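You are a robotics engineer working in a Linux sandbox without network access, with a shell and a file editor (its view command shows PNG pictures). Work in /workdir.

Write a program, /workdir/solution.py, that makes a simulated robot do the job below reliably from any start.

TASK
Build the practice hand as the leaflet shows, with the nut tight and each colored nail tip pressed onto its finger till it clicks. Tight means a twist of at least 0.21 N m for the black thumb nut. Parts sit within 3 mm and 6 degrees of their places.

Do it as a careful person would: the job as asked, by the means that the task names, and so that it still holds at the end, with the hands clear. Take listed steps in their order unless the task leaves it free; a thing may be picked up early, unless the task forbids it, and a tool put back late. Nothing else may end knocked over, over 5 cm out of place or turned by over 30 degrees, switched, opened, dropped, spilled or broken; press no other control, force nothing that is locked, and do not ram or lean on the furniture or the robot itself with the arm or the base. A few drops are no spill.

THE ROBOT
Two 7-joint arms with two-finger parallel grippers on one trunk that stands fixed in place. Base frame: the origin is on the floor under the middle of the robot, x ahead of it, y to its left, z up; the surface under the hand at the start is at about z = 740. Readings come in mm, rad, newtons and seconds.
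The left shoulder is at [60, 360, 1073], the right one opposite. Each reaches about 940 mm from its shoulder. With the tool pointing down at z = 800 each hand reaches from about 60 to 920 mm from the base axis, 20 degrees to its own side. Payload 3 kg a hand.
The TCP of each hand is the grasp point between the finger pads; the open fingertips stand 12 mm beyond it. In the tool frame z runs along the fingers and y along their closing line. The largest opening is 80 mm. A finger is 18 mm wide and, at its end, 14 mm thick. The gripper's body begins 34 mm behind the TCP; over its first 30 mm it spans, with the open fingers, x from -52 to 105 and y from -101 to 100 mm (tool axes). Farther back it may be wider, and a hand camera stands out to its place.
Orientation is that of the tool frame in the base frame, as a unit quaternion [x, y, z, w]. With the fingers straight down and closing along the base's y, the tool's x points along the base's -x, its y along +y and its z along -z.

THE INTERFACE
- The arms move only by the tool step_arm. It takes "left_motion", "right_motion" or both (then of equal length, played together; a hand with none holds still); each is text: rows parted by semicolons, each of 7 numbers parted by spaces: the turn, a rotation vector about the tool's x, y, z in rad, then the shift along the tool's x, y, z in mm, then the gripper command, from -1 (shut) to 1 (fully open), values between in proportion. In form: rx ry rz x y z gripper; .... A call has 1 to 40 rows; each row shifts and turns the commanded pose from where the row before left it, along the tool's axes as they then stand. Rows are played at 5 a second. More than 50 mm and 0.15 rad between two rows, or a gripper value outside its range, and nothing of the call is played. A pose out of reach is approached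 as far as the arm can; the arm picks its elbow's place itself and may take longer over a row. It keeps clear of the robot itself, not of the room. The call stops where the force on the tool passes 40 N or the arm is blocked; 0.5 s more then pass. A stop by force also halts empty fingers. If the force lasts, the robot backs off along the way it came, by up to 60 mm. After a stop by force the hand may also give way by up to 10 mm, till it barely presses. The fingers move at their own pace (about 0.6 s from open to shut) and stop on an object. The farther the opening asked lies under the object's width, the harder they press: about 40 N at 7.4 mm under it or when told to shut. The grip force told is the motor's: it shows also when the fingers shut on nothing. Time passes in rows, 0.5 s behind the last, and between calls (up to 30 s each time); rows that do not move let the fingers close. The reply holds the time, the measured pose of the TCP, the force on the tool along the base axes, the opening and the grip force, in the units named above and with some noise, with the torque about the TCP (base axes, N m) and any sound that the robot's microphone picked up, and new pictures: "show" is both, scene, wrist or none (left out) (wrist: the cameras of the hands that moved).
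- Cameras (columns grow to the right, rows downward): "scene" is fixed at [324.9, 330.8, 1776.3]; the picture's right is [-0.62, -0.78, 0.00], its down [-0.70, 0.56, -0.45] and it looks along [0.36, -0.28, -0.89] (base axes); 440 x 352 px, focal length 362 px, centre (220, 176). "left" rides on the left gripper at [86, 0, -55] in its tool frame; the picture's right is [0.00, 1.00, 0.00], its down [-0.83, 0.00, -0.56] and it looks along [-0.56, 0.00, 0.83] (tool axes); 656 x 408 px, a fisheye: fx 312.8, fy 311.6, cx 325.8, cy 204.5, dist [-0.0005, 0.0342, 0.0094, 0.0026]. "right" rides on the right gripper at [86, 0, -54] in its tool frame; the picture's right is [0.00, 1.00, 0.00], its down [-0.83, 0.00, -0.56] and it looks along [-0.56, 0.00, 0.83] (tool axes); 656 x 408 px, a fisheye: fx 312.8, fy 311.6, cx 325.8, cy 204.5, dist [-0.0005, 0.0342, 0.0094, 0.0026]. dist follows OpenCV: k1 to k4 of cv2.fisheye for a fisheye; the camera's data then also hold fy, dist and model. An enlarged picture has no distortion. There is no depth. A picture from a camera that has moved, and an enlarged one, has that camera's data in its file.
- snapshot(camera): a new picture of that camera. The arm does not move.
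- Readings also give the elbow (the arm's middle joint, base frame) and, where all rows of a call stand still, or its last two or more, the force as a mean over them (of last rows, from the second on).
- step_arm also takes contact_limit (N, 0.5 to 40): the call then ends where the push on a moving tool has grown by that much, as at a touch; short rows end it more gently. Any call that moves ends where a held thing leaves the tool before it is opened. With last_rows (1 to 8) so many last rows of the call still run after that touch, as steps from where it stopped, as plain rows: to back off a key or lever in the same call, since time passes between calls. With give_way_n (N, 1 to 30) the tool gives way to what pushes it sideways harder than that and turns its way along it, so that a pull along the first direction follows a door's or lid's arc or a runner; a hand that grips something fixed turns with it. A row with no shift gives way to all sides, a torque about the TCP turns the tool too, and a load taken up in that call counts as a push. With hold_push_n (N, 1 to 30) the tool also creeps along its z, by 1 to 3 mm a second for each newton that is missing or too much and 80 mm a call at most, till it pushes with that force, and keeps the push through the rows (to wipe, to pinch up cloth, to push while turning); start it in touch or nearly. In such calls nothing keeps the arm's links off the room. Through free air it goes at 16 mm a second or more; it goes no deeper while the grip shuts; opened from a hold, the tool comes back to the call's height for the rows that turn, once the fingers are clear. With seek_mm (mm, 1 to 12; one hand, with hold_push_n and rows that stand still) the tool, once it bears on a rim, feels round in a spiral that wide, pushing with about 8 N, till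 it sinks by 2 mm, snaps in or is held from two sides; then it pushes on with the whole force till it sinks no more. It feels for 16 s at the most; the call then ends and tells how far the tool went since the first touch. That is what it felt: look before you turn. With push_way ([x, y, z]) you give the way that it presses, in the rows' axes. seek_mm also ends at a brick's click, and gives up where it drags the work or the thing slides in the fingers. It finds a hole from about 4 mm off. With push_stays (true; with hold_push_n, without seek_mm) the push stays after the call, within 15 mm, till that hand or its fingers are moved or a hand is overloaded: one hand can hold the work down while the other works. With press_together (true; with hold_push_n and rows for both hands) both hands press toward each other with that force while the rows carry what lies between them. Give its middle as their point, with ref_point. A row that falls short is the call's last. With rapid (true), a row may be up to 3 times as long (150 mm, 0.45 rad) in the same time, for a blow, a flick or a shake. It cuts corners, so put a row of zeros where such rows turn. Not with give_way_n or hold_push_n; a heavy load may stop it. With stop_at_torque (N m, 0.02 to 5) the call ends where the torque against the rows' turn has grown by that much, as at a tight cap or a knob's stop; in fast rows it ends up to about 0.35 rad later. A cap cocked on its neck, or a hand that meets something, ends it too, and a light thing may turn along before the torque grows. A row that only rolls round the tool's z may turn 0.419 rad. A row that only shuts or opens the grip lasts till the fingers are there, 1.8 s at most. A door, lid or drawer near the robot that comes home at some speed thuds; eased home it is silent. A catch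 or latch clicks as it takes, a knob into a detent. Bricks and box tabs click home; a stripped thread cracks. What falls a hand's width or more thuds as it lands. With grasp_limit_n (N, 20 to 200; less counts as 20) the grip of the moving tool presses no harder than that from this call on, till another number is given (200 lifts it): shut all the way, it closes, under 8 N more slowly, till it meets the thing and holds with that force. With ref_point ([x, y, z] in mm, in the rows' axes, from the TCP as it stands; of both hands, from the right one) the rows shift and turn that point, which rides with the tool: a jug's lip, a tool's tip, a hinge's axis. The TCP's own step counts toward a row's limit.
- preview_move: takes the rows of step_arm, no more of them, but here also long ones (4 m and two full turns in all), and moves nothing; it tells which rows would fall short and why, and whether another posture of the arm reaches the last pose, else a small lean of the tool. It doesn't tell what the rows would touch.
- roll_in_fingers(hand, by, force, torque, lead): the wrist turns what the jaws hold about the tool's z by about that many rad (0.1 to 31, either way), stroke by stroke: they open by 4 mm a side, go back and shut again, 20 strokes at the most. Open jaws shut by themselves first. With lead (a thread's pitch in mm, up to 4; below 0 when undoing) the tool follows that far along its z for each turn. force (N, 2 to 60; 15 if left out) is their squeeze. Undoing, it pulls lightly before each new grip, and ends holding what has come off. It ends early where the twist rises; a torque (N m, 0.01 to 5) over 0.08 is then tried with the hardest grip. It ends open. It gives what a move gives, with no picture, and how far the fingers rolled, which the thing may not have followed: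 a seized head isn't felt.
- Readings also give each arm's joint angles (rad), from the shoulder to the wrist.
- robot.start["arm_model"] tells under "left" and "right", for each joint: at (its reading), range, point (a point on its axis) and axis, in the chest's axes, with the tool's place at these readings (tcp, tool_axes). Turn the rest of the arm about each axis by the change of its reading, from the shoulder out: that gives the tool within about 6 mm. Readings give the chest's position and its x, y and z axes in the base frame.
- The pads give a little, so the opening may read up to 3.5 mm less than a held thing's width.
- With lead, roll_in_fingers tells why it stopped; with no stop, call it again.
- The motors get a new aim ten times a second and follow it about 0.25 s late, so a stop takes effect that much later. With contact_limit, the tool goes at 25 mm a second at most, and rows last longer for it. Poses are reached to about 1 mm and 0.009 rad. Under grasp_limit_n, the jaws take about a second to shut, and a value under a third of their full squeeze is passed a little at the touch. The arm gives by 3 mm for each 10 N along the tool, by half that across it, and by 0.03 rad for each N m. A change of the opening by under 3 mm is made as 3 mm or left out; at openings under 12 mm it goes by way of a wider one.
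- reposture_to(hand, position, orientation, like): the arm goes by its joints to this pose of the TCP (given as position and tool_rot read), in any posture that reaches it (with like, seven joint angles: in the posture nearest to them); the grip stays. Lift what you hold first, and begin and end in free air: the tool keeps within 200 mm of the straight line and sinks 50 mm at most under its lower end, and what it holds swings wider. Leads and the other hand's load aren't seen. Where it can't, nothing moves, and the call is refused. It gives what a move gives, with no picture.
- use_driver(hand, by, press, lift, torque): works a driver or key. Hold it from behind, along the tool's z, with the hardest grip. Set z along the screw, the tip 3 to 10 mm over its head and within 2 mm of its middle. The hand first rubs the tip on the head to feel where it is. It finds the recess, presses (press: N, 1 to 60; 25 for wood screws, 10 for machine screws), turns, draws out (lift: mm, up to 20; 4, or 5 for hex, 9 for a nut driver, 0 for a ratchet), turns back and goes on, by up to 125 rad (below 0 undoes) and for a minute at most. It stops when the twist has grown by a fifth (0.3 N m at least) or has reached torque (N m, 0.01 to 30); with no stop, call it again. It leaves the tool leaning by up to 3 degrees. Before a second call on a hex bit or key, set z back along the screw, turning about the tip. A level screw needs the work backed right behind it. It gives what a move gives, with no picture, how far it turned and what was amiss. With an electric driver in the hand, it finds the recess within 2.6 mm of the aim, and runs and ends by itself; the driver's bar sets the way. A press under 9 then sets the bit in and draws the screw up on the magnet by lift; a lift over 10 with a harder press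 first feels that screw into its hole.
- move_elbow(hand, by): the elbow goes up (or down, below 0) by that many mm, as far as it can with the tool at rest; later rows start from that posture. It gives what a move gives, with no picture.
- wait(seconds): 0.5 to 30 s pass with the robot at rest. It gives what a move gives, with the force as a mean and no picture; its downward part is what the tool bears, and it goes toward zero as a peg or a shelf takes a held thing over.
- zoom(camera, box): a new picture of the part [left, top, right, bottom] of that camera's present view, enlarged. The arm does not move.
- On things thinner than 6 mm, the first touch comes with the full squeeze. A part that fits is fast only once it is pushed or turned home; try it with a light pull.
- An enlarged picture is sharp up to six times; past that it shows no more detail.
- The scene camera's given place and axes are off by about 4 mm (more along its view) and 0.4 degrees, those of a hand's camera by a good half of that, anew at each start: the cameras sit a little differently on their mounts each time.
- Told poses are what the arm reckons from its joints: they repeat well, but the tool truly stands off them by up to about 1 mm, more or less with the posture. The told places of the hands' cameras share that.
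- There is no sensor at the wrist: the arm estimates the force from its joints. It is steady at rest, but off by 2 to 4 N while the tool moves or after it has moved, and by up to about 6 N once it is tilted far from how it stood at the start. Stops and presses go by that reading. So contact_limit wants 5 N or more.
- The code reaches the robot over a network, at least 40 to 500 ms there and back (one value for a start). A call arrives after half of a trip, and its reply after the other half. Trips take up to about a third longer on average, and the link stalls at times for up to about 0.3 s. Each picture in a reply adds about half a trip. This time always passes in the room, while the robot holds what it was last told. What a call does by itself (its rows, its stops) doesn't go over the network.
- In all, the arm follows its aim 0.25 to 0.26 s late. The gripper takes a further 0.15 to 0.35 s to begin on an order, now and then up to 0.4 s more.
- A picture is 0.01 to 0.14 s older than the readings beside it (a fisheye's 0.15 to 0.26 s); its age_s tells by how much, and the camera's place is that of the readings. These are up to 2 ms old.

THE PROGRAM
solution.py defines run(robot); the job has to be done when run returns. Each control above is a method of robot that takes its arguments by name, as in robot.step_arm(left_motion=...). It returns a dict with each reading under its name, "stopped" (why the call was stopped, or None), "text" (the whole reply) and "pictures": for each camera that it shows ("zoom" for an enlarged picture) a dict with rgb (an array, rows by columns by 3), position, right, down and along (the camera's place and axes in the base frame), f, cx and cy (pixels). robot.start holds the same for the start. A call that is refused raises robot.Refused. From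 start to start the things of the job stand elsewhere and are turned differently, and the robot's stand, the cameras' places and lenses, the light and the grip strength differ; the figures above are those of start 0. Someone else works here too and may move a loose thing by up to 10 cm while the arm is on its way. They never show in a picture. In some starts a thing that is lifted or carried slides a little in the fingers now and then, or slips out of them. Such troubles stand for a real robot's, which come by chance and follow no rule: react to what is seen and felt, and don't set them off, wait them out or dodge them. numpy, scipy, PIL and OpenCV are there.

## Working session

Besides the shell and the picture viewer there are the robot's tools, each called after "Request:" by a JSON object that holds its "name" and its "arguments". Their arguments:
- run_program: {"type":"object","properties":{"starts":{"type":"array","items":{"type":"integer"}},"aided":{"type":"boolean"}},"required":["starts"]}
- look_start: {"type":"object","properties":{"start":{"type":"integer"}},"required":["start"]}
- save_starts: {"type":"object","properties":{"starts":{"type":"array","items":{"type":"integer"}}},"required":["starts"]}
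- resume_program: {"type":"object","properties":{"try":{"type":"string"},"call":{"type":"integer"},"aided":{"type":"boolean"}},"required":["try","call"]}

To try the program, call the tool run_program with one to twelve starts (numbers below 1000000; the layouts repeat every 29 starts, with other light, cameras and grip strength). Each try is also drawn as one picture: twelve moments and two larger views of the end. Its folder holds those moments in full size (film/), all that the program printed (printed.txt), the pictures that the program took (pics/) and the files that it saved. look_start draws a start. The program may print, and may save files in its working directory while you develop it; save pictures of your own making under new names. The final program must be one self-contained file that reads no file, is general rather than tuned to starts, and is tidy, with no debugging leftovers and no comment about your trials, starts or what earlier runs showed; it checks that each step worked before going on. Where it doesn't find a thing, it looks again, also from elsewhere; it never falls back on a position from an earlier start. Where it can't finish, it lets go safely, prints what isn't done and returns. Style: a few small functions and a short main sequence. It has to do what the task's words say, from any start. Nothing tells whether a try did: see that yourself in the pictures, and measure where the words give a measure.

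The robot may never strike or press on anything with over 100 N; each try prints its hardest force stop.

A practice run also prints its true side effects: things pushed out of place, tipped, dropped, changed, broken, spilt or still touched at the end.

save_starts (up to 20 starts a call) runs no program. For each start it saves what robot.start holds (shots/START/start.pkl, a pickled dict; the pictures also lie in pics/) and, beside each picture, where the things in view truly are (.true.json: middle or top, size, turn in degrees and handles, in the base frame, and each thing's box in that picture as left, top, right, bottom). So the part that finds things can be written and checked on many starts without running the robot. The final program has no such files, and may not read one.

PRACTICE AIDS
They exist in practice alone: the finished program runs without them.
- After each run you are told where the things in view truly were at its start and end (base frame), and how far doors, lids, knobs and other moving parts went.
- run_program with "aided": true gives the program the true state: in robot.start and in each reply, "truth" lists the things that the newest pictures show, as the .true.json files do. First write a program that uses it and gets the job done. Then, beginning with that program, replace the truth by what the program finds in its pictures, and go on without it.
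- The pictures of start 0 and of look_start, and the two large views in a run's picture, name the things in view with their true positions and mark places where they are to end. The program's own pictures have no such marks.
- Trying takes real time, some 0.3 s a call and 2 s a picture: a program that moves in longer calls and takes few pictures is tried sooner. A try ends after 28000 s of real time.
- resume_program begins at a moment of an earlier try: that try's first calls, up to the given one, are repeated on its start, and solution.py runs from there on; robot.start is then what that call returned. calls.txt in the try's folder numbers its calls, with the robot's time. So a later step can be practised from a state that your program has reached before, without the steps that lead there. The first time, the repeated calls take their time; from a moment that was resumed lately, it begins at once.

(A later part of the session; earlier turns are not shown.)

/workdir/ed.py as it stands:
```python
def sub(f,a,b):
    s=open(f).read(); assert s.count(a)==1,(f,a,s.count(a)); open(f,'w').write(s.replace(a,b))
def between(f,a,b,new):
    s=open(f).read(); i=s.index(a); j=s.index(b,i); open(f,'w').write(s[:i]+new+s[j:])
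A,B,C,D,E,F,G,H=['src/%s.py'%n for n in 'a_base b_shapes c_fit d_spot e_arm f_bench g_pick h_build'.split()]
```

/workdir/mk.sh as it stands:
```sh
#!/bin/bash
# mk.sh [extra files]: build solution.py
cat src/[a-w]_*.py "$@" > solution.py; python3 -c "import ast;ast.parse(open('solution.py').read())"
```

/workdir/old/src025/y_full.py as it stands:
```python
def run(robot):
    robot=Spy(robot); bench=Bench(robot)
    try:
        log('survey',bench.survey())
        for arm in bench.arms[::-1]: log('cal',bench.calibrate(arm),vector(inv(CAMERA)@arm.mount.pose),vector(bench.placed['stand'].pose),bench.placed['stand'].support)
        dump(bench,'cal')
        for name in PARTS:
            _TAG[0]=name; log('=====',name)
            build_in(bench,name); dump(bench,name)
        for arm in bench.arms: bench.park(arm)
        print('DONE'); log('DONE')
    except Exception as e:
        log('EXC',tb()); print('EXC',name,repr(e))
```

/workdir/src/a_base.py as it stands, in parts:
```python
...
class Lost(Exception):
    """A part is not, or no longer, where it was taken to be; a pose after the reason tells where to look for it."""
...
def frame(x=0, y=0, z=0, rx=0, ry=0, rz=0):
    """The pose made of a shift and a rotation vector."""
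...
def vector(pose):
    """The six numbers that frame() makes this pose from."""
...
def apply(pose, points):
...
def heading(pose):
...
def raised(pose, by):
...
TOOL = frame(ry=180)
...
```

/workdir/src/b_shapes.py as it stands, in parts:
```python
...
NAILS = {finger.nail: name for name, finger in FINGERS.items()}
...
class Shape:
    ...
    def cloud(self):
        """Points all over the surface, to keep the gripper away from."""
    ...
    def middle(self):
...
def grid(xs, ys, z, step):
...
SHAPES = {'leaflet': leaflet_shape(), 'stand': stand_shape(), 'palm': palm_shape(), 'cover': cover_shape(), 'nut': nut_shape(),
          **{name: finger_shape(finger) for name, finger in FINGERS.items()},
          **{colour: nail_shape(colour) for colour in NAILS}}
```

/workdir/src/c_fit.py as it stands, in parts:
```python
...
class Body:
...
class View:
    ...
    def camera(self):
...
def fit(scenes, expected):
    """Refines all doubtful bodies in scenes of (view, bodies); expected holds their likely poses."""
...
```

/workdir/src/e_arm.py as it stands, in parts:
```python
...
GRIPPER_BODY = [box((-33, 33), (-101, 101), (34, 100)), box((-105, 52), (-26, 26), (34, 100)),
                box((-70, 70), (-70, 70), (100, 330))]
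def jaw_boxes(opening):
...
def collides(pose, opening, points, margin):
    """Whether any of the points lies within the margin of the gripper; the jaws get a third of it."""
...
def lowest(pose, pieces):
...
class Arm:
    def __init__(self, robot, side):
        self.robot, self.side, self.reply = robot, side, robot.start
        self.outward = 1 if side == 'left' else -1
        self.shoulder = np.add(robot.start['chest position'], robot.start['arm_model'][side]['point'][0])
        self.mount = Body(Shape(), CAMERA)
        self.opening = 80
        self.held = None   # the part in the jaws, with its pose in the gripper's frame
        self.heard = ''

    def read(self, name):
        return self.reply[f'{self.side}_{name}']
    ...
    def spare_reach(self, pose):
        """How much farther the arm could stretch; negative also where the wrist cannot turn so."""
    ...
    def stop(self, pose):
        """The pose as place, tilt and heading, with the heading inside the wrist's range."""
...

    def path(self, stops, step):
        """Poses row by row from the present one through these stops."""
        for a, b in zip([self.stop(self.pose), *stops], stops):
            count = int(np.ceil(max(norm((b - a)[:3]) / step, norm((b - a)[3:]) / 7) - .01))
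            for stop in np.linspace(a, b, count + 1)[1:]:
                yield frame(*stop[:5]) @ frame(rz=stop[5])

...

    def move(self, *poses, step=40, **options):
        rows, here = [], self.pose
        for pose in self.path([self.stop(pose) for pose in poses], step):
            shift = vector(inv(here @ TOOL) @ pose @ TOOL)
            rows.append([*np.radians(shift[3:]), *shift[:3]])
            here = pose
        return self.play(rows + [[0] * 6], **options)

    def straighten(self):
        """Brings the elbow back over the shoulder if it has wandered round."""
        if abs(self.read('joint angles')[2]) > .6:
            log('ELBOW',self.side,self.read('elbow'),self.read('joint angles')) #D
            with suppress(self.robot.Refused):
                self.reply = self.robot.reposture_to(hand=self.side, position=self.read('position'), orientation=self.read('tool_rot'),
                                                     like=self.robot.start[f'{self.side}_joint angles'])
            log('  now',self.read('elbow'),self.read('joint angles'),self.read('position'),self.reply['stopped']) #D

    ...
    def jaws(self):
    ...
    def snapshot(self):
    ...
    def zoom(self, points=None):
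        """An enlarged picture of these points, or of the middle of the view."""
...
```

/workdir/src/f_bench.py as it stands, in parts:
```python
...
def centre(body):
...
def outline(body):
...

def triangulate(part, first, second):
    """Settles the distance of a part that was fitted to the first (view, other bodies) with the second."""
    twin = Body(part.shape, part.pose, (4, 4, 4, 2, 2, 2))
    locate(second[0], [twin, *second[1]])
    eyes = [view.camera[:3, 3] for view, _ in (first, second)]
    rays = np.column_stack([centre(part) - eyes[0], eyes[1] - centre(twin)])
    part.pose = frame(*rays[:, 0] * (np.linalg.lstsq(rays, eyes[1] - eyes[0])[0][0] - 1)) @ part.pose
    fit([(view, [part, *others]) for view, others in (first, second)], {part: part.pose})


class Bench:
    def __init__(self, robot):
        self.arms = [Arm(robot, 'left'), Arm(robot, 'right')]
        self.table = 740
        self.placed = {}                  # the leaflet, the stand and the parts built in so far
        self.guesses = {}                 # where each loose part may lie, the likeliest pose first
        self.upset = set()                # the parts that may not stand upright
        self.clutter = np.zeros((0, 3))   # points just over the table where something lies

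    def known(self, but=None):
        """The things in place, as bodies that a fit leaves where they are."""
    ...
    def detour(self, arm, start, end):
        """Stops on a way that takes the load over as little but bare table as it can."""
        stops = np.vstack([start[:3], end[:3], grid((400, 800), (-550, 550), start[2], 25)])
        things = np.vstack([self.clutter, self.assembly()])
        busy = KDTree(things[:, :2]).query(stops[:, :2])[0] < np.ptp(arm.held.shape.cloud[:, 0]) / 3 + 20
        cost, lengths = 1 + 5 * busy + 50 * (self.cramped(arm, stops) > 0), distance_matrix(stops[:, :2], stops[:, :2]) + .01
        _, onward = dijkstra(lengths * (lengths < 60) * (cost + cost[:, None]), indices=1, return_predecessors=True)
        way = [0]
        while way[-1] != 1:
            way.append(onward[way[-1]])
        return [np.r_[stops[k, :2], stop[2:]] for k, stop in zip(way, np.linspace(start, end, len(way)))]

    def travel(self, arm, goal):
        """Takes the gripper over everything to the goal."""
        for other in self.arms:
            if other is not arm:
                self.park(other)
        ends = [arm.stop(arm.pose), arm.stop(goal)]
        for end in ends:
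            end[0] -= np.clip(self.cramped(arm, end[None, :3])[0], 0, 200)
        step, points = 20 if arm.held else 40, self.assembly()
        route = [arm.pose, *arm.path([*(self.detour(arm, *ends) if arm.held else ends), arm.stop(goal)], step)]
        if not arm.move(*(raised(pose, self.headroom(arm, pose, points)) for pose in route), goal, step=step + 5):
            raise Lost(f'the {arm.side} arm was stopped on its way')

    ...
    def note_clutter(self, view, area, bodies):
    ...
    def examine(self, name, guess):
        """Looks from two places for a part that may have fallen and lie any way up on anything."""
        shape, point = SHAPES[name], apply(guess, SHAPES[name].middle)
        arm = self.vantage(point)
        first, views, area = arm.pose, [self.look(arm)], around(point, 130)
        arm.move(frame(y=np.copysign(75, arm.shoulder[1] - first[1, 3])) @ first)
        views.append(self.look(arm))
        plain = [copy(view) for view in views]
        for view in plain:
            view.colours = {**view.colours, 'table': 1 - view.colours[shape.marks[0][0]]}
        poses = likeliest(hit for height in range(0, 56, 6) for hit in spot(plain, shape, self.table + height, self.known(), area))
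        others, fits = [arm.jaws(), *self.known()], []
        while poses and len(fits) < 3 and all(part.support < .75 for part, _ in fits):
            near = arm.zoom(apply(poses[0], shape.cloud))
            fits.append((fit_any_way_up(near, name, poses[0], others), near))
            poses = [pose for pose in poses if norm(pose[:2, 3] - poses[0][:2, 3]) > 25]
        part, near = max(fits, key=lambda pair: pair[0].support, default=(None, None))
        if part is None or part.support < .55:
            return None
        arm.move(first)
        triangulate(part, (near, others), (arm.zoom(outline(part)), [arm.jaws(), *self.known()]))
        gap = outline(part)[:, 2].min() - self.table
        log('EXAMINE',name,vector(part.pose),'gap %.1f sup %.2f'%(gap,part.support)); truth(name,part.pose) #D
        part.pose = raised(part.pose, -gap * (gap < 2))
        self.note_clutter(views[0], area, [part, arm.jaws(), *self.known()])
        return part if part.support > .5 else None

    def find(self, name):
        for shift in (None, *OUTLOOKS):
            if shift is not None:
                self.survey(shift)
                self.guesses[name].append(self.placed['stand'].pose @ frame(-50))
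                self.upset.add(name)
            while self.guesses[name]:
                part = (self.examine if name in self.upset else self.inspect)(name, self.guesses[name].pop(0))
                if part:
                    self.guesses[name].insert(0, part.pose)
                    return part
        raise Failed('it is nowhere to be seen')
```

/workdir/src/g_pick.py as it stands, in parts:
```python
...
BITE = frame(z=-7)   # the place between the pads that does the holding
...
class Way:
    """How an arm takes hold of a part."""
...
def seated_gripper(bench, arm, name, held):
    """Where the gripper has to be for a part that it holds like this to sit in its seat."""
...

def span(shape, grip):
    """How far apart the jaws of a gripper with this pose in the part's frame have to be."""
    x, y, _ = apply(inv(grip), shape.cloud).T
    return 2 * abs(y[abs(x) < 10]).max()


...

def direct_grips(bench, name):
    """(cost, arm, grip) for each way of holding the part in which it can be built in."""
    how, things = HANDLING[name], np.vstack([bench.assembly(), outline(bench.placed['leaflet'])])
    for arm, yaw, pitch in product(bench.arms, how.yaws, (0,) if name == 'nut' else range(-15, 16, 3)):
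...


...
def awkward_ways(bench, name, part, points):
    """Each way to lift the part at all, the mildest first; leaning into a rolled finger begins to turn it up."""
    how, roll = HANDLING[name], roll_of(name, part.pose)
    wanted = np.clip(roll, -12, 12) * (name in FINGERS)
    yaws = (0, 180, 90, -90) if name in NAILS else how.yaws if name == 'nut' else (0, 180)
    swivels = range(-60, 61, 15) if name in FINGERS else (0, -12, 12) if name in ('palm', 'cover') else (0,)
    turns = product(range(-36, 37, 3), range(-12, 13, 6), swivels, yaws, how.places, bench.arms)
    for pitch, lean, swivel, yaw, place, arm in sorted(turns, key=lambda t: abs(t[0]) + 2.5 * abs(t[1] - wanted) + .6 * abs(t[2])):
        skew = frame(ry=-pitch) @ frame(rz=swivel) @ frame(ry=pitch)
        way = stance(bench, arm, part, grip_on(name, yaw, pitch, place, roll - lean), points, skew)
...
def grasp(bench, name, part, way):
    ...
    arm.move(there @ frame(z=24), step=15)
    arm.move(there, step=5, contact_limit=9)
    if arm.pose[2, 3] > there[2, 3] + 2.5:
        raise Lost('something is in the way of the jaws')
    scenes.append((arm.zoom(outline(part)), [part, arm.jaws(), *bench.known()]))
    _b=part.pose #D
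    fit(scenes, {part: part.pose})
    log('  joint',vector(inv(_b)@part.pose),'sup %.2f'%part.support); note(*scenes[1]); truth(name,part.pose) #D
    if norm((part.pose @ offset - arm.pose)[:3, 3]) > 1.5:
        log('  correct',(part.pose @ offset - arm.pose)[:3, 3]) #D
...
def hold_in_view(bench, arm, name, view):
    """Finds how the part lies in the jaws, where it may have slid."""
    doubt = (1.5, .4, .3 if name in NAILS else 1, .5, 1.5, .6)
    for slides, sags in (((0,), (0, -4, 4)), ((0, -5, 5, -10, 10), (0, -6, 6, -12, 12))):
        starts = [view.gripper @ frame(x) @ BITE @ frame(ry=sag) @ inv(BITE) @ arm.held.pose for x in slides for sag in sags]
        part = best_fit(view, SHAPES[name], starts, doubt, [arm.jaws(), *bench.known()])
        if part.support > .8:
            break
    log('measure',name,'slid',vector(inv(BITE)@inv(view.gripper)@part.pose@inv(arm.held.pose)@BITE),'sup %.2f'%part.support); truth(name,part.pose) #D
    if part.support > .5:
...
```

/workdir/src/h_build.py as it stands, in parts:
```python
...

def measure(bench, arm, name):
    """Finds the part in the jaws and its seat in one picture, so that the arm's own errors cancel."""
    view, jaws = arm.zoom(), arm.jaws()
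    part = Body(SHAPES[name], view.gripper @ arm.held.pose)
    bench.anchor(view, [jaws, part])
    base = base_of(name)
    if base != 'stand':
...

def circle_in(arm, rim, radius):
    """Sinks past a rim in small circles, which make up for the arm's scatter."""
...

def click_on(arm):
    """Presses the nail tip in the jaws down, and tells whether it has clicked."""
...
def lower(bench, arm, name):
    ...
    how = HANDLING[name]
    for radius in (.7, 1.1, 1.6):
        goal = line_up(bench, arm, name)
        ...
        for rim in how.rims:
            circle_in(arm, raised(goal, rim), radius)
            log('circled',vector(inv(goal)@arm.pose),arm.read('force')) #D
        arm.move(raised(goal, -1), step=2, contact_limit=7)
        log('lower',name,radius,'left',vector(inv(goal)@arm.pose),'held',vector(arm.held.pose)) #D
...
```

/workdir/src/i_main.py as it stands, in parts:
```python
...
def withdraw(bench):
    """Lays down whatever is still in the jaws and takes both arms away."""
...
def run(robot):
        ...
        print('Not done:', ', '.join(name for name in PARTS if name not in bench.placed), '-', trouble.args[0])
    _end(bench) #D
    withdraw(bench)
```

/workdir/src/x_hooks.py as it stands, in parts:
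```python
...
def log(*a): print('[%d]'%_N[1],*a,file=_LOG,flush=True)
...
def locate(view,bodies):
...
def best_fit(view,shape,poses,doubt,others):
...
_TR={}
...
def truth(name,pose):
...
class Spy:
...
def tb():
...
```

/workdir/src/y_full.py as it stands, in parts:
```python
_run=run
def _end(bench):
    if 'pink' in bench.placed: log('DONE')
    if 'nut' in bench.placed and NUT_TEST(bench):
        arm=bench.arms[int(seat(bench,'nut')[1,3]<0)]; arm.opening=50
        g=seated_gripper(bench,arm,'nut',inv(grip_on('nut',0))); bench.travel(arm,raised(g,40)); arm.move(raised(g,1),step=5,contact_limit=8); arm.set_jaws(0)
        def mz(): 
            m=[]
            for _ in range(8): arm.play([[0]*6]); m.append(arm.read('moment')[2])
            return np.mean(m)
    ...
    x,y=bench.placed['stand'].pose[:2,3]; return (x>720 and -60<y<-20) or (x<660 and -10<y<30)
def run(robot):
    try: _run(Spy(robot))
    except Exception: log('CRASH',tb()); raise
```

```bash
cd /workdir; cp -r src old/src026; python3 - <<'E'
from ed import *
# arm: onward moves
sub(E,"        self.heard = ''\n\n","        self.aim = None    # where the last move was to end, if it ran through\n        self.heard = ''\n\n")
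sub(E,'''    def path(self, stops, step):
        """Poses row by row from the present one through these stops."""
        for a, b in zip([self.stop(self.pose), *stops], stops):''','''    def path(self, start, stops, step):
        """Poses row by row from the start through these stops."""
        for a, b in zip([self.stop(start), *stops], stops):''')
between(E,"    def move(self","    def straighten",'''    def move(self, *poses, step=40, onward=False, **options):
        """Goes through the poses; onward, it does not make up for what the last move fell short."""
        rows, here = [], self.aim if onward and self.aim is not None else self.pose
        for pose in self.path(here, [self.stop(pose) for pose in poses], step):
            shift = vector(inv(here @ TOOL) @ pose @ TOOL)
            rows.append([*np.radians(shift[3:]), *shift[:3]])
            here = pose
        through = self.play(rows + [[0] * 6], **options)
        self.aim = here if through else None
        return through

''')
sub(F,"*arm.path([*(self.detour","*arm.path(arm.pose, [*(self.detour")
sub(F,"        stops = np.vstack([start[:3], end[:3], grid((400, 800), (-550, 550), start[2], 25)])\n",
"        corners = np.array([start[:2], end[:2], (400, -550), (800, 550)])\n        stops = np.vstack([start[:3], end[:3], grid(*zip(corners.min(0), corners.max(0)), start[2], 25)])\n")
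between(F,"def triangulate","class Bench",'''def triangulate(part, first, second, twin, table):
    """Settles how far the part lies from the first view by its twin in the second; near the table, it lies on that."""
    if part.pose[2, 2] > np.cos(np.radians(4)):
        part.pose = frame(*centre(part), rz=heading(part.pose)) @ frame(*-part.shape.middle)
    eye, other_eye = first.camera[:3, 3], second.camera[:3, 3]
    sight = centre(part) - eye
    farther = np.linalg.lstsq(np.column_stack([sight, other_eye - centre(twin)]), other_eye - eye)[0][0] - 1
    gap = outline(part)[:, 2].min() + farther * sight[2] - table
    log('  gap %.1f'%gap,vector(inv(part.pose)@twin.pose)[3:]) #D
    part.pose = frame(*sight * (farther - (gap < 5) * gap / sight[2])) @ part.pose


''')
between(F,"        triangulate(part, (near, others)","    def find",'''        again, twin = arm.zoom(outline(part)), Body(shape, part.pose, (4, 4, 4, 2, 2, 2))
        locate(again, [twin, arm.jaws(), *self.known()])
        if twin.support < .45:
            return None
        triangulate(part, near, again, twin, self.table)
        log('EXAMINE',name,vector(part.pose),'sup %.2f %.2f'%(part.support,twin.support)); truth(name,part.pose) #D
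        self.note_clutter(views[0], area, [part, arm.jaws(), *self.known()])
        return part

''')
between(G,"def span(","def direct_grips",'''def between_jaws(shape, grip):
    """The points of a part that lie between the jaws of a gripper with this pose in its frame."""
    return shape.cloud[abs(apply(inv(grip), shape.cloud)[:, 0]) < 10]


def span(shape, grip):
    return 2 * abs(apply(inv(grip), between_jaws(shape, grip))[:, 1]).max()


def stance(bench, arm, part, grip, points, skew=np.eye(4)):
    """The way to this grip, with the jaws raised till they are free; None unless they reach the part's lower third."""
    open_grip = grip @ BITE @ skew @ inv(BITE)
    pose = part.pose @ open_grip
    if arm.spare_reach(pose) < 0 or span(part.shape, open_grip) > 72:
        return None
    heights = apply(part.pose, between_jaws(part.shape, grip))[:, 2]
    for play in (14, 7):
        opening, way = min(80, span(part.shape, open_grip) + play), None
        for lift in (5, 4, 3, 2, 1, 0):
            there = raised(pose, lift)
            tips = lowest(there, jaw_boxes(opening))
            if min(tips - .5, lowest(there, GRIPPER_BODY) - 6) < bench.table or collides(there, opening, points, 5):
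                break
            if tips < heights.min() + np.ptp(heights) / 3:
                way = Way(arm, grip, there, opening)
        if way:
            return way
    return None


''')
sub(G,'''    turns = product(range(-36, 37, 3), range(-12, 13, 6), swivels, yaws, how.places, bench.arms)
    for pitch, lean, swivel, yaw, place, arm in sorted(turns, key=lambda t: abs(t[0]) + 2.5 * abs(t[1] - wanted) + .6 * abs(t[2])):
''','''    choices = sorted(product(range(-36, 37, 3), range(-12, 13, 6), swivels, how.places), key=lambda choice: cost(*choice))
    for (pitch, lean, swivel, place), yaw, arm in product(choices, yaws, bench.arms):
''')
sub(G,'''begins to turn it up."""
''','''begins to turn it up."""
    def cost(pitch, lean, swivel, place):
        return abs(pitch) + 2.5 * abs(lean - wanted) + abs(swivel) * (.5 + abs(place - part.shape.middle[0]) / 50)
''')
sub(G,"    arm.move(there, step=5, contact_limit=9)\n    if arm.pose","    arm.move(there, step=3, contact_limit=9)\n    if arm.pose")
sub(G,"    _b=part.pose #D\n    fit(scenes, {part: part.pose})\n","    _b=part.pose #D\n    support = part.support\n    fit(scenes, {part: part.pose})\n")
sub(G,"    if norm((part.pose @ offset - arm.pose)[:3, 3]) > 1.5:","    if part.support < .6 * support:\n        raise Lost('it has been moved')\n    if norm((part.pose @ offset - arm.pose)[:3, 3]) > 1.5:")
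sub(G,"((0, -5, 5, -10, 10), (0, -6, 6, -12, 12))):","((0, -5, 5, -10, 10), (0, -6, 6, -12, 12)), ((0,), range(-40, 41, 8))):")
sub(G,'''        part = best_fit(view, SHAPES[name], starts, doubt, [arm.jaws(), *bench.known()])
        if part.support > .8:
            break
''','''        fits.append(best_fit(view, SHAPES[name], starts, doubt, [arm.jaws(), *bench.known()]))
        if fits[-1].support > (.92 if name in NAILS else .8):
            break
    part = max(fits, key=lambda body: body.support)
''')
sub(G,"    doubt = (1.5, .4, .3 if name in NAILS else 1, .5, 1.5, .6)\n","    fits, doubt = [], (1.5, .4, .3 if name in NAILS else 1, .5, 1.5, .6)\n")
sub(H,'''    measure(bench, arm, name)
    return seated_gripper(bench, arm, name, arm.held.pose)
''','''    measure(bench, arm, name)
    goal = seated_gripper(bench, arm, name, arm.held.pose)
    if goal[2, 2] < np.cos(np.radians(24)):
        raise Lost('it has turned in the jaws')
    return goal
''')
between(H,"def circle_in","def click_on",'''def wiggle_in(arm, rim, radius):
    """Sinks past a rim on a star of short strokes, which makes up for the errors of eye and arm."""
    arm.move(raised(rim, 3), step=5, onward=True, contact_limit=9)
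    if arm.pose[2, 3] < rim[2, 3] + 5:
        points = [frame(*apply(frame(rz=160 * k), (radius, 0, -.5 - k / 6))) @ rim for k in range(10)]
        arm.move(*points, raised(rim, -2), step=.7 * radius, onward=True)


''')
sub(H,"(.7, 1.1, 1.6)","(1.4, 1.9, 2.4)")
sub(H,"circle_in(arm, raised","wiggle_in(arm, raised")
sub(H,"arm.move(raised(goal, -1), step=2, contact_limit=7)","arm.move(raised(goal, -1), step=2, onward=True, contact_limit=7)")
I='src/i_main.py'
sub(I,"range(8)","range(12)")
sub(I,"    _end(bench) #D\n    withdraw(bench)\n","    finally:\n        _end(bench) #D\n        withdraw(bench)\n")
open('src/y_full.py','w').write('''_run=run
def _end(bench):
    if 'pink' in bench.placed: log('DONE')
def run(robot):
    try: _run(Spy(robot))
    except Exception: log('CRASH',tb()); raise
''')
open('src/y_exp.py','w').write('''def run(robot):
    r=Spy(robot); side='left'
    def yaw():
        r.snapshot(camera=side); t=_TR.get('black thumb nut'); return t and (t['yaw'],t['centre'])
    log('before',yaw())
    for tq in (.1,.15,.21,.25,.3,.35,.4,.5,.6,.8,1.,1.5):
        o=r.roll_in_fingers(hand=side,by=4,force=15,torque=tq,lead=1.25)
        log('TQ',tq,o.get('fingers rolled'),o['stopped'],o.get('heard'),yaw())
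''')
E
./mk.sh src/x_hooks.py src/y_exp.py; sed -n 208,214p runs/026_start8/calls.txt | cut -c1-150; ls shots | tr '\n' ' '
```

```text
208 442.6 s step_arm
209 442.7 s zoom
210 509.4 s roll_in_fingers
211 573.8 s roll_in_fingers
212 607.8 s roll_in_fingers
213 609.1 s step_arm
214 611.2 s step_arm
0 1 10 11 12 13 14 15 16 17 18 19 2 3 4 5 6 7 8 9 
```

Request:
{"name": "resume_program", "arguments": {"try": "026_start8", "call": 211, "aided": true}}

```text
start 8: the program ran to its end; ended at 759 s after 25 calls; force stops 0; side effects: whand nut is still touched; picture: runs/027_start8/film.png
truly, at the start (base frame, mm): practice hand palm middle [501.0, 100.0, 749.0], turned -15.0 degrees; practice hand cover middle [642.0, 333.0, 746.0], turned 34.0 degrees; practice thumb middle [604.0, -487.0, 749.0], turned -157.0 degrees; practice index finger middle [794.0, -282.0, 749.0], turned 126.0 degrees; practice middle finger middle [706.0, -224.0, 749.0], turned 1.0 degrees; practice ring finger middle [511.0, -308.0, 749.0], turned -137.0 degrees; practice little finger middle [661.0, -360.0, 749.0], turned 6.0 degrees; black thumb nut middle [747.0, 375.0, 748.0], turned 61.0 degrees; teal nail tip middle [794.0, 154.0, 762.0], turned -84.0 degrees; red nail tip middle [780.0, 288.0, 762.0], turned -84.0 degrees; pink nail tip middle [789.0, 198.0, 762.0], turned -84.0 degrees; purple nail tip middle [799.0, 109.0, 762.0], turned -84.0 degrees; orange nail tip middle [785.0, 243.0, 762.0], turned -84.0 degrees; nail tip holder middle [791.0, 199.0, 751.0], turned -84.0 degrees
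truly, at the end (base frame, mm): practice hand palm middle [694.0, -40.0, 771.0], turned -90.0 degrees; practice hand cover middle [694.0, -40.0, 786.0], turned -90.0 degrees; practice thumb middle [672.0, 17.0, 775.0], turned -147.0 degrees; practice index finger middle [622.0, 3.0, 775.0], turned -112.0 degrees; practice middle finger middle [615.0, -26.0, 775.0], turned -97.0 degrees; practice ring finger middle [618.0, -55.0, 775.0], turned -81.0 degrees; practice little finger middle [628.0, -83.0, 775.0], turned -63.0 degrees; black thumb nut middle [691.0, -40.0, 801.0], turned -3.0 degrees; teal nail tip middle [794.0, 154.0, 762.0], turned -84.0 degrees; red nail tip middle [780.0, 288.0, 762.0], turned -84.0 degrees; pink nail tip middle [789.0, 198.0, 762.0], turned -84.0 degrees; purple nail tip middle [799.0, 109.0, 762.0], turned -84.0 degrees; orange nail tip middle [785.0, 243.0, 762.0], turned -84.0 degrees; leaflet middle [942.0, 27.0, 873.0], turned -90.0 degrees; nail tip holder middle [791.0, 199.0, 751.0], turned -84.0 degrees
```

```bash
cd /workdir; grep -E "TQ|before" runs/027_start8/log.txt
```

```text
[1] before (-169.0, [691.0, -40.0, 801.0])
[3] TQ 0.1 2.391 the twist at the wrist rose to the torque asked for None (34.0, [691.0, -40.0, 801.0])
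[5] TQ 0.15 0.035 the twist at the wrist rose to the torque asked for None (30.0, [691.0, -40.0, 801.0])
[7] TQ 0.21 0.035 the twist at the wrist rose to the torque asked for None (22.0, [691.0, -40.0, 801.0])
[9] TQ 0.25 0.017 the twist at the wrist rose to the torque asked for None (20.0, [691.0, -40.0, 801.0])
[11] TQ 0.3 0.035 the twist at the wrist rose to the torque asked for None (13.0, [691.0, -40.0, 801.0])
[13] TQ 0.35 0.017 the twist at the wrist rose to the torque asked for None (10.0, [691.0, -40.0, 801.0])
[15] TQ 0.4 3.997 None None (8.0, [691.0, -40.0, 801.0])
[17] TQ 0.5 3.997 None None (4.0, [691.0, -40.0, 801.0])
[19] TQ 0.6 2.234 the grip shut on nothing None (-3.0, [691.0, -40.0, 801.0])
[21] TQ 0.8 0.0 the jaws are shut, and hold nothing None (-3.0, [691.0, -40.0, 801.0])
[23] TQ 1.0 0.0 the jaws are shut, and hold nothing None (-3.0, [691.0, -40.0, 801.0])
[25] TQ 1.5 0.0 the jaws are shut, and hold nothing None (-3.0, [691.0, -40.0, 801.0])
```

```bash
cd /workdir; grep -E "roll_in" runs/027_start8/log.txt | cut -c60-200; for r in runs/02[06]_start*; do echo -n "$r "; grep -h "finger_force" $r/texts.txt | awk '{if($2>m)m=$2} END{print m}'; done | tr '\n' ';'
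python3 - <<'E'
from ed import *
between(H,"def tighten","def check",'''def twist(arm, by, torque):
    """Turns the nut by so many rad at most, and tells whether it has taken this torque in N m."""
    arm.reply = arm.robot.roll_in_fingers(hand=arm.side, by=by, force=15, torque=torque, lead=1.25)
    log('rolled',torque,arm.reply.get('fingers rolled'),arm.reply['stopped']) #D
    return 'torque asked' in (arm.reply['stopped'] or '')


def tighten(arm):
    """Spins the nut down and pulls it tight, less hard if the jaws slide; tells whether it is as tight as asked."""
    arm.held = None
    return any(twist(arm, 25, .15) and any(twist(arm, 1, torque) for torque in (.3, .27, .24)) for _ in range(5))


''')
E
./mk.sh src/x_hooks.py src/y_full.py
```

```text
ce': 15, 'torque': 0.1, 'lead': 1.25} t 599.8 [690.8, -39.9, 805.8] F [2.0, 1.2, 0.5] w 47.9 STOP the twist at the wrist rose to the torque a
ce': 15, 'torque': 0.15, 'lead': 1.25} t 612.2 [690.8, -39.9, 805.8] F [2.4, 1.5, -3.3] w 47.9 STOP the twist at the wrist rose to the torque
ce': 15, 'torque': 0.21, 'lead': 1.25} t 625.2 [691.1, -40.0, 805.7] F [-0.6, 0.9, -0.9] w 47.9 STOP the twist at the wrist rose to the torqu
ce': 15, 'torque': 0.25, 'lead': 1.25} t 638.2 [691.3, -40.0, 805.6] F [2.2, 0.4, 0.8] w 47.9 STOP the twist at the wrist rose to the torque 
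rce': 15, 'torque': 0.3, 'lead': 1.25} t 651.4 [691.3, -40.1, 805.6] F [1.3, 1.1, -1.6] w 47.9 STOP the twist at the wrist rose to the torque
rce': 15, 'torque': 0.35, 'lead': 1.25} t 664.4 [691.8, -40.2, 805.6] F [0.3, 0.4, 1.2] w 47.2 STOP the twist at the wrist rose to the torque
rce': 15, 'torque': 0.4, 'lead': 1.25} t 696.5 [686.6, -40.5, 806.4] F [1.2, 0.5, -1.7] w 48.5 STOP None {'fingers rolled': 3.997, 'strokes':
rce': 15, 'torque': 0.5, 'lead': 1.25} t 717.5 [694.5, -41.0, 807.7] F [1.1, 0.4, -2.5] w 47.9 STOP None {'fingers rolled': 3.997, 'strokes':
rce': 15, 'torque': 0.6, 'lead': 1.25} t 752.6 [663.9, -52.6, 804.8] F [1.0, 0.8, -1.6] w 0.0 STOP the grip shut on nothing {'fingers rolled'
rce': 15, 'torque': 0.8, 'lead': 1.25} t 754.7 [663.9, -52.6, 804.8] F [1.0, 1.1, -1.6] w 0.0 STOP the jaws are shut, and hold nothing {'fing
rce': 15, 'torque': 1.0, 'lead': 1.25} t 756.9 [663.9, -52.6, 804.8] F [1.1, 1.0, -1.6] w 0.0 STOP the jaws are shut, and hold nothing {'fing
rce': 15, 'torque': 1.5, 'lead': 1.25} t 759.0 [663.9, -52.6, 804.8] F [1.1, 0.9, -1.7] w 0.0 STOP the jaws are shut, and hold nothing {'fing
runs/020_start0 40.9;runs/020_start1 25.4;runs/020_start10 29.9;runs/020_start2 41.7;runs/020_start4 26.5;runs/020_start6 26.7;runs/020_start7 30.1;runs/020_start9 22.6;runs/026_start1 25.8;runs/026_start11 32.6;runs/026_start12 27.0;runs/026_start13 32.6;runs/026_start14 31.7;runs/026_start15 36.7;runs/026_start16 38.7;runs/026_start17 22.9;runs/026_start18 33.6;runs/026_start4 26.6;runs/026_start8 32.1;runs/026_start9 22.8;
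```

```bash
cd /workdir; ls; ls src; wc -l src/*; cat mk.sh mkfinal.sh
```

```text
calL.pkl
calL2.pkl
dev.py
devfit.py
ed.py
exp1.py
fing.pkl
fing2.pkl
fit2.py
fit2_stand.py
fit3.py
fit_cover.py
fit_fing.py
fit_fing2.py
fit_jaw.py
fit_nail.py
fit_palm.py
fit_stand.py
lay.py
layouts.pkl
lg.sh
lib0.py
mk.sh
mkfinal.sh
mklay.py
mont.py
nail.pkl
old
pics
pk.py
plan.py
pos8.pkl
runs
s1.txt
s2.txt
shots
simplan.py
solution.py
src
stand.pkl
start0
t1.py
t10.py
t11.py
t12.py
t13.py
t2.py
t3.py
t4.py
t5.py
t6.py
t7.py
t8.py
t9.py
tools.py
track.py
v
vv.py
a_base.py
b_shapes.py
c_fit.py
d_spot.py
e_arm.py
f_bench.py
g_pick.py
h_build.py
i_main.py
x_hooks.py
y_exp.py
y_full.py
   60 src/a_base.py
  209 src/b_shapes.py
  177 src/c_fit.py
   57 src/d_spot.py
  130 src/e_arm.py
  266 src/f_bench.py
  302 src/g_pick.py
  122 src/h_build.py
   60 src/i_main.py
   62 src/x_hooks.py
    8 src/y_exp.py
    6 src/y_full.py
 1459 total
#!/bin/bash
# mk.sh [extra files]: build solution.py
cat src/[a-w]_*.py "$@" > solution.py; python3 -c "import ast;ast.parse(open('solution.py').read())"
#!/bin/bash
cat src/[a-w]_*.py | grep -v ' #D$' > solution.py; python3 -c "import ast;ast.parse(open('solution.py').read())"; python3 -m pyflakes solution.py 2>/dev/null; wc -l solution.py
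```

```bash
cd /workdir; cat src/a_base.py src/b_shapes.py
```

```text
"""Builds the practice hand: palm, five fingers, cover, nut and five nail tips.

Lengths are in mm and angles in degrees.  A pose is a 4x4 matrix.  The pose of a gripper is kept with z up
and x pointing from its camera to its jaws, so that the identity means "straight down, camera on the near side".
"""
from contextlib import suppress
from copy import copy
from dataclasses import dataclass, field
from functools import cached_property
from itertools import islice, product

import cv2
import numpy as np
from numpy.linalg import inv, norm
from scipy.sparse.csgraph import dijkstra
from scipy.spatial import ConvexHull, KDTree, distance_matrix
from scipy.spatial.transform import Rotation


class Failed(Exception):
    """A step that cannot be finished."""


class Lost(Exception):
    """A part is not, or no longer, where it was taken to be; a pose after the reason tells where to look for it."""


# ---------------------------------------------------------------- poses

def frame(x=0, y=0, z=0, rx=0, ry=0, rz=0):
    """The pose made of a shift and a rotation vector."""
    pose = np.eye(4)
    pose[:3, :3] = Rotation.from_rotvec([rx, ry, rz], degrees=True).as_matrix()
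    pose[:3, 3] = x, y, z
    return pose


def vector(pose):
    """The six numbers that frame() makes this pose from."""
    return np.r_[pose[:3, 3], Rotation.from_matrix(pose[:3, :3]).as_rotvec(degrees=True)]


def apply(pose, points):
    return np.asarray(points, float) @ pose[:3, :3].T + pose[:3, 3]


def heading(pose):
    return np.degrees(np.arctan2(pose[1, 0] - pose[0, 1], pose[0, 0] + pose[1, 1]))


def wrap(angle):
    return (angle + 180) % 360 - 180


def raised(pose, by):
    return frame(z=by) @ pose


TOOL = frame(ry=180)
CAMERA = np.array([[0, .8269, .5623, -85.6], [1, 0, 0, 0], [0, .5623, -.8269, 54.5], [0, 0, 0, 1]])


# ---------------------------------------------------------------- shapes (z = 0 is a part's underside)

@dataclass
class Finger:
    colour: str     # of its T and of its slot's floor
    nail: str       # colour of the nail tip that it gets
    slot: tuple     # x, y and direction of its slot's mouth in the palm
    splay: float    # angle between its T and its body
    length: float
    radius: float

    @property
    def peg(self):
        return 3.3 - self.length


FINGERS = {
    'index': Finger('blue', 'red', (-46, 31.5, 0), -22, 65.7, 8.7),
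    'thumb': Finger('white', 'teal', (-6, 43, -90), 32, 51.9, 9.3),
    'little': Finger('black', 'orange', (-46, -31.5, 0), 27, 53.9, 8.0),
    'ring': Finger('yellow', 'purple', (-46, -10.5, 0), 10, 67.7, 8.7),
    'middle': Finger('green', 'pink', (-46, 10.5, 0), -6, 73.9, 8.7),
}
NAILS = {finger.nail: name for name, finger in FINGERS.items()}
PALM_TOP, COVER_TOP, NUT_HEIGHT, STUD_TOP, PAD_TOP, NAIL_BED = 18, 31, 16, 43.5, 4.5, 12.5
STAND_HEIGHT, POST_HEIGHT = 22, 18.2


@dataclass
class Shape:
    lines: list = field(default_factory=list)    # polylines along sharp edges
    solids: list = field(default_factory=list)   # convex pieces whose outlines show
    blocks: list = field(default_factory=list)   # convex pieces that only hide things
    marks: list = field(default_factory=list)    # (colour, points): how it looks from above

    def __post_init__(self):
        self.hulls = [ConvexHull(piece) for piece in self.solids + self.blocks]

    @cached_property
    def cloud(self):
        """Points all over the surface, to keep the gripper away from."""
        points = []
        for hull in self.hulls:
            step = max(3, np.ptp(hull.points, axis=0).max() / 30)
            for triangle in hull.points[hull.simplices]:
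                n = int(np.ptp(triangle, axis=0).max() / step) + 1
                points.append(np.array([(a, b, n - a - b) for a in range(n + 1) for b in range(n + 1 - a)]) @ triangle / n)
        points = np.vstack(points)
        return points[np.unique(np.round(points / 2), axis=0, return_index=True)[1]]

    @cached_property
    def middle(self):
        return (self.cloud.min(0) + self.cloud.max(0)) / 2

    def rolled(self, angle):
        """The turn about its long axis."""
        return frame(z=self.middle[2], rx=angle) @ frame(z=-self.middle[2])


def level(xy, z):
    return np.c_[np.array(xy, float), np.full(len(xy), z)]


def circle(x, radius, z, n=32):
    turn = np.linspace(0, 2 * np.pi, n + 1)
    return level(np.c_[x + radius * np.cos(turn), radius * np.sin(turn)], z)


def lathe(x, *profile):
    return np.vstack([circle(x, radius, z) for radius, z in profile])


def box(xs, ys, zs, radius=0):
    """Corners of a box, rounded off if a radius is given."""
    arc = np.radians([0, 30, 60, 90])
    ball = np.array([[np.cos(a) * np.cos(b), np.cos(a) * np.sin(b), np.sin(a)] for a in arc for b in arc])
    corners = zip(product(xs, ys, zs), product((-1, 1), repeat=3))
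    return np.unique(np.vstack([corner + radius * (ball - 1) * side for corner, side in corners]), axis=0)


def grid(xs, ys, z, step):
    return level(list(product(*(np.linspace(a, b, int(abs(b - a) / step) + 2) for a, b in (xs, ys)))), z)


def section(x, half_width, middle, half_height, squareness, arc):
    turn = np.radians(np.arange(0, arc + 1, 15))
    y, z = (np.sign(v) * abs(v) ** squareness for v in (np.cos(turn), np.sin(turn)))
    return np.c_[np.full(len(turn), x), half_width * y, middle + half_height * z]


def tee(start, play):
    """Outline of a finger's T, or with some play of its slot."""
    side = [(start, 4 + play), (9 - play, 4 + play), (9 - play, 7 + play), (18 + play, 7 + play)]
    return side + [(x, -y) for x, y in side[::-1]]


def slot_pose(name):
    x, y, turn = FINGERS[name].slot
    return frame(x, y, rz=turn)


PALM_BODY = np.array([(22, 25.5), (12.5, 41), (9, 43), (-42, 43), (-45, 42.3), (-46, 40), (-46, -40), (-45, -42.3),
                      (-42, -43), (-20, -43), (1, -39.6), (4.5, -38.4), (21.5, -25.5)])
PALM_WRIST = np.array([(22, -25), (50.5, -25), (53.3, -23.7), (54, -21), (54, 21), (53.3, 23.7), (50.5, 25), (22, 25)])


def slab(*profile):
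    """The two convex halves of the palm's outline, drawn in by (inset, z)."""
    halves = [PALM_BODY, np.vstack([PALM_WRIST, [(5, 25), (5, -25)]])]
    return [np.vstack([level(xy - inset * (2 * xy - xy.min(0) - xy.max(0)) / np.ptp(xy, axis=0), z)
                       for inset, z in profile]) for xy in halves]


def slab_marks(z):
    inner = np.vstack([grid((-20, 6), (-30, 16), z, 14), grid((20, 47), (-18, 18), z, 20), [(-22, 36, z), (7, 36, z)]])
    outer = [(30, 37), (45, 37), (30, -37), (45, -37), (66, 12), (66, -12), (-58, 30), (-58, 0), (-58, -30),
             (-30, 55), (0, 55), (-30, -55), (0, -52)]
    return [('skin', inner), ('table', level(outer, z))]


def palm_shape():
    slots = {name: apply(slot_pose(name), level(tee(0, .45), PALM_TOP)) for name in FINGERS}
    order = [slots[name] for name in ('index', 'middle', 'ring', 'little')]
    body, wrist = level(PALM_BODY, PALM_TOP), level(PALM_WRIST, PALM_TOP)
    outline = np.vstack([body[:3], slots['thumb'], body[3:6], *order, body[6:], wrist])
    floors = np.array([apply(slot_pose(name), (13, 0, 13)) for name in FINGERS])
    return Shape(lines=[outline, circle(0, 4.4, PALM_TOP), circle(34, 4, PALM_TOP)],
                 blocks=slab((3, 0), (1, 8), (1, PALM_TOP - 1)), marks=slab_marks(13) + [('not skin', floors)])


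def cover_shape():
    top = COVER_TOP - PALM_TOP
    floors = np.array([apply(slot_pose(name), (13, 0, 8)) for name in FINGERS])
    return Shape(lines=[circle(0, 4.4, top), circle(34, 4, top)], marks=slab_marks(8) + [('skin', floors)],
                 solids=slab((0, 0), (0, 4.5), (1.1, 8), (3.6, 11), (7, top)))


def finger_shape(finger):
    turn, n = frame(rz=-finger.splay), finger.length
    stations = [0, 1.5, 6, .25 * n, .385 * n, .53 * n, n - 22, n - 17.5, n - 5.7, n - 1.5, n]
    widths = [.71, .91, 1, .96, 1.01, .91, .93, .86, .83, .65, .41]
    tops = [12.5, 15.5, 17.7, 16.6, 17.6, 15.8, 15.5, NAIL_BED, NAIL_BED, 11, 9]
    bottoms = [0] * 9 + [.8, 3.7]
    rings = [section(-5 - x, w * finger.radius, (top + low) / 2, (top - low) / 2, .75, 345)
             for x, w, top, low in zip(stations, widths, tops, bottoms)]
    body = [np.vstack(rings[a:b + 1]) for a, b in ((0, 3), (3, 5), (5, 7), (7, 10))]
    peg, foot = lathe(finger.peg, (2.2, NAIL_BED), (2.2, 15.4), (1.5, 16.4)), lathe(-2 - n, (3.5, 0), (4, 6))
    beside = np.vstack([grid((-n, -10), (-20, 20), 9, 41), [(-n - 16, 0, 9)]])
    return Shape(lines=[apply(turn, level(tee(1, 0), 13.6))],
                 solids=body + [peg, foot, apply(turn, box((9, 18), (-7, 7), (7.5, 13.6)))],
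                 blocks=[apply(turn, box((0, 17), (-4, 4), (7.5, 13.6)))],
                 marks=[('skin', grid((-n + 2, -10), (-3, 3), 9, 10)), ('table', beside),
                        (finger.colour, apply(turn, grid((8, 15), (-2.5, 2.5), 9, 4)))])


def nail_shape(colour):
    """The origin is the socket's mouth; the pointed end lies toward -x."""
    stations = [(7.4, 5.45, 5.15), (5.9, 7.5, 7.1), (0, 7.85, 7.65), (-8.9, 7.75, 7.4), (-15.3, 6.1, 5.7), (-19.1, 3.15, 3.6),
                (-20.35, .7, 2.1)]
    rim = [(x, w) for x, w, _ in stations]
    return Shape(lines=[circle(0, 2.45, 0), level(rim + [(x, -w) for x, w in rim[::-1]] + rim[:1], 0)],
                 solids=[np.vstack([section(x, w, 0, top, .6, 180) for x, w, top in stations])],
                 marks=[(colour, grid((-14, 4), (-4, 4), 4, 5)),
                        ('not ' + colour, np.vstack([grid((-15, 3), (-14, 14), 4, 29), [(-28, 0, 4), (15, 0, 4)]]))])


def nut_shape():
    return Shape(lines=[circle(0, 4.35, NUT_HEIGHT), circle(0, 15, NUT_HEIGHT)],
                 solids=[lathe(0, (15, 0), (15.8, 1), (15.8, NUT_HEIGHT - 1), (15, NUT_HEIGHT))],
                 marks=[('black', circle(0, 10, 8, 12)), ('table', circle(0, 28, 8, 12))])


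def stand_shape():
    """The origin is the stud's foot on the block; x points to the wrist and y to the thumb."""
    rests = [((-128, -72), (-72, 72)), ((-54.1, -14), (65.9, 104.1))]
    plate = np.vstack([grid((-60, 50), (-70, -40), 0, 35), grid((5, 50), (45, 98), 0, 35), [(-105, 95, 0)]])
    return Shape(solids=[lathe(0, (3.8, 0), (3.97, STUD_TOP - 1.4), (2.95, STUD_TOP)),
                         lathe(34, (3.5, 0), (3.5, 26), (2.3, 27.5)), box((-134, 62), (-84, 112), (-30, -11.8), 3.4),
                         *(box(xs, ys, (-20, PAD_TOP), 3.6) for xs, ys in rests)],
                 blocks=[box((-26, 46), (-20, 20), (-12, 0)), box((-136, 64), (-86, 114), (-32, -21))],
                 marks=[('black', grid((-121, -79), (-64, 64), 0, 30)), ('black', grid((-46, -22), (74, 96), 0, 15)),
                        ('white', plate)])


def leaflet_shape():
    """The origin is the middle of the foot of the sheet, which leans back toward +x."""
    rim = np.array([(145, 210, 260), (0, 210, 0), (0, -210, 0), (145, -210, 260)])
    ahead = np.vstack([grid((-16, -12), (-200, 200), 0, 50), grid((-8, 4), (-228, 228), 0, 500)])
    return Shape(lines=[rim], blocks=[np.vstack([rim + (2, 0, 0), [(193, 210, 0), (193, -210, 0)]])],
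                 marks=[('white', grid((8, 20), (-190, 190), 0, 40)), ('table', ahead)])


def jaws_shape(opening):
    """The black pads' edges and the white fingers behind them, in the gripper's frame."""
    lines, blocks = [], []
    for side in (1, -1):
        place = frame(y=side * opening / 2) @ np.diag([1, side, 1, 1])
        lines += [apply(place, line) for line in JAW_LINES]
        blocks += [apply(place, box((-8.4, 8.4), (0, 14), (-9.5, 5.3))),
                   apply(place, np.vstack([box((-9, 9), (10.5, 15), (3, 5)), box((-10, 10), (24, 38), (27, 40))]))]
    return Shape(lines=lines, blocks=blocks)


JAW_LINES = [[(-8.85, 9.6, 5.6), (-8.4, 9, -9.9), (-8.4, 1.5, -9.9)], [(8.85, 1, 5.6), (8.85, 8, 5.6), (-8.85, 8.45, 5.6)]]
SHAPES = {'leaflet': leaflet_shape(), 'stand': stand_shape(), 'palm': palm_shape(), 'cover': cover_shape(), 'nut': nut_shape(),
          **{name: finger_shape(finger) for name, finger in FINGERS.items()},
          **{colour: nail_shape(colour) for colour in NAILS}}
```

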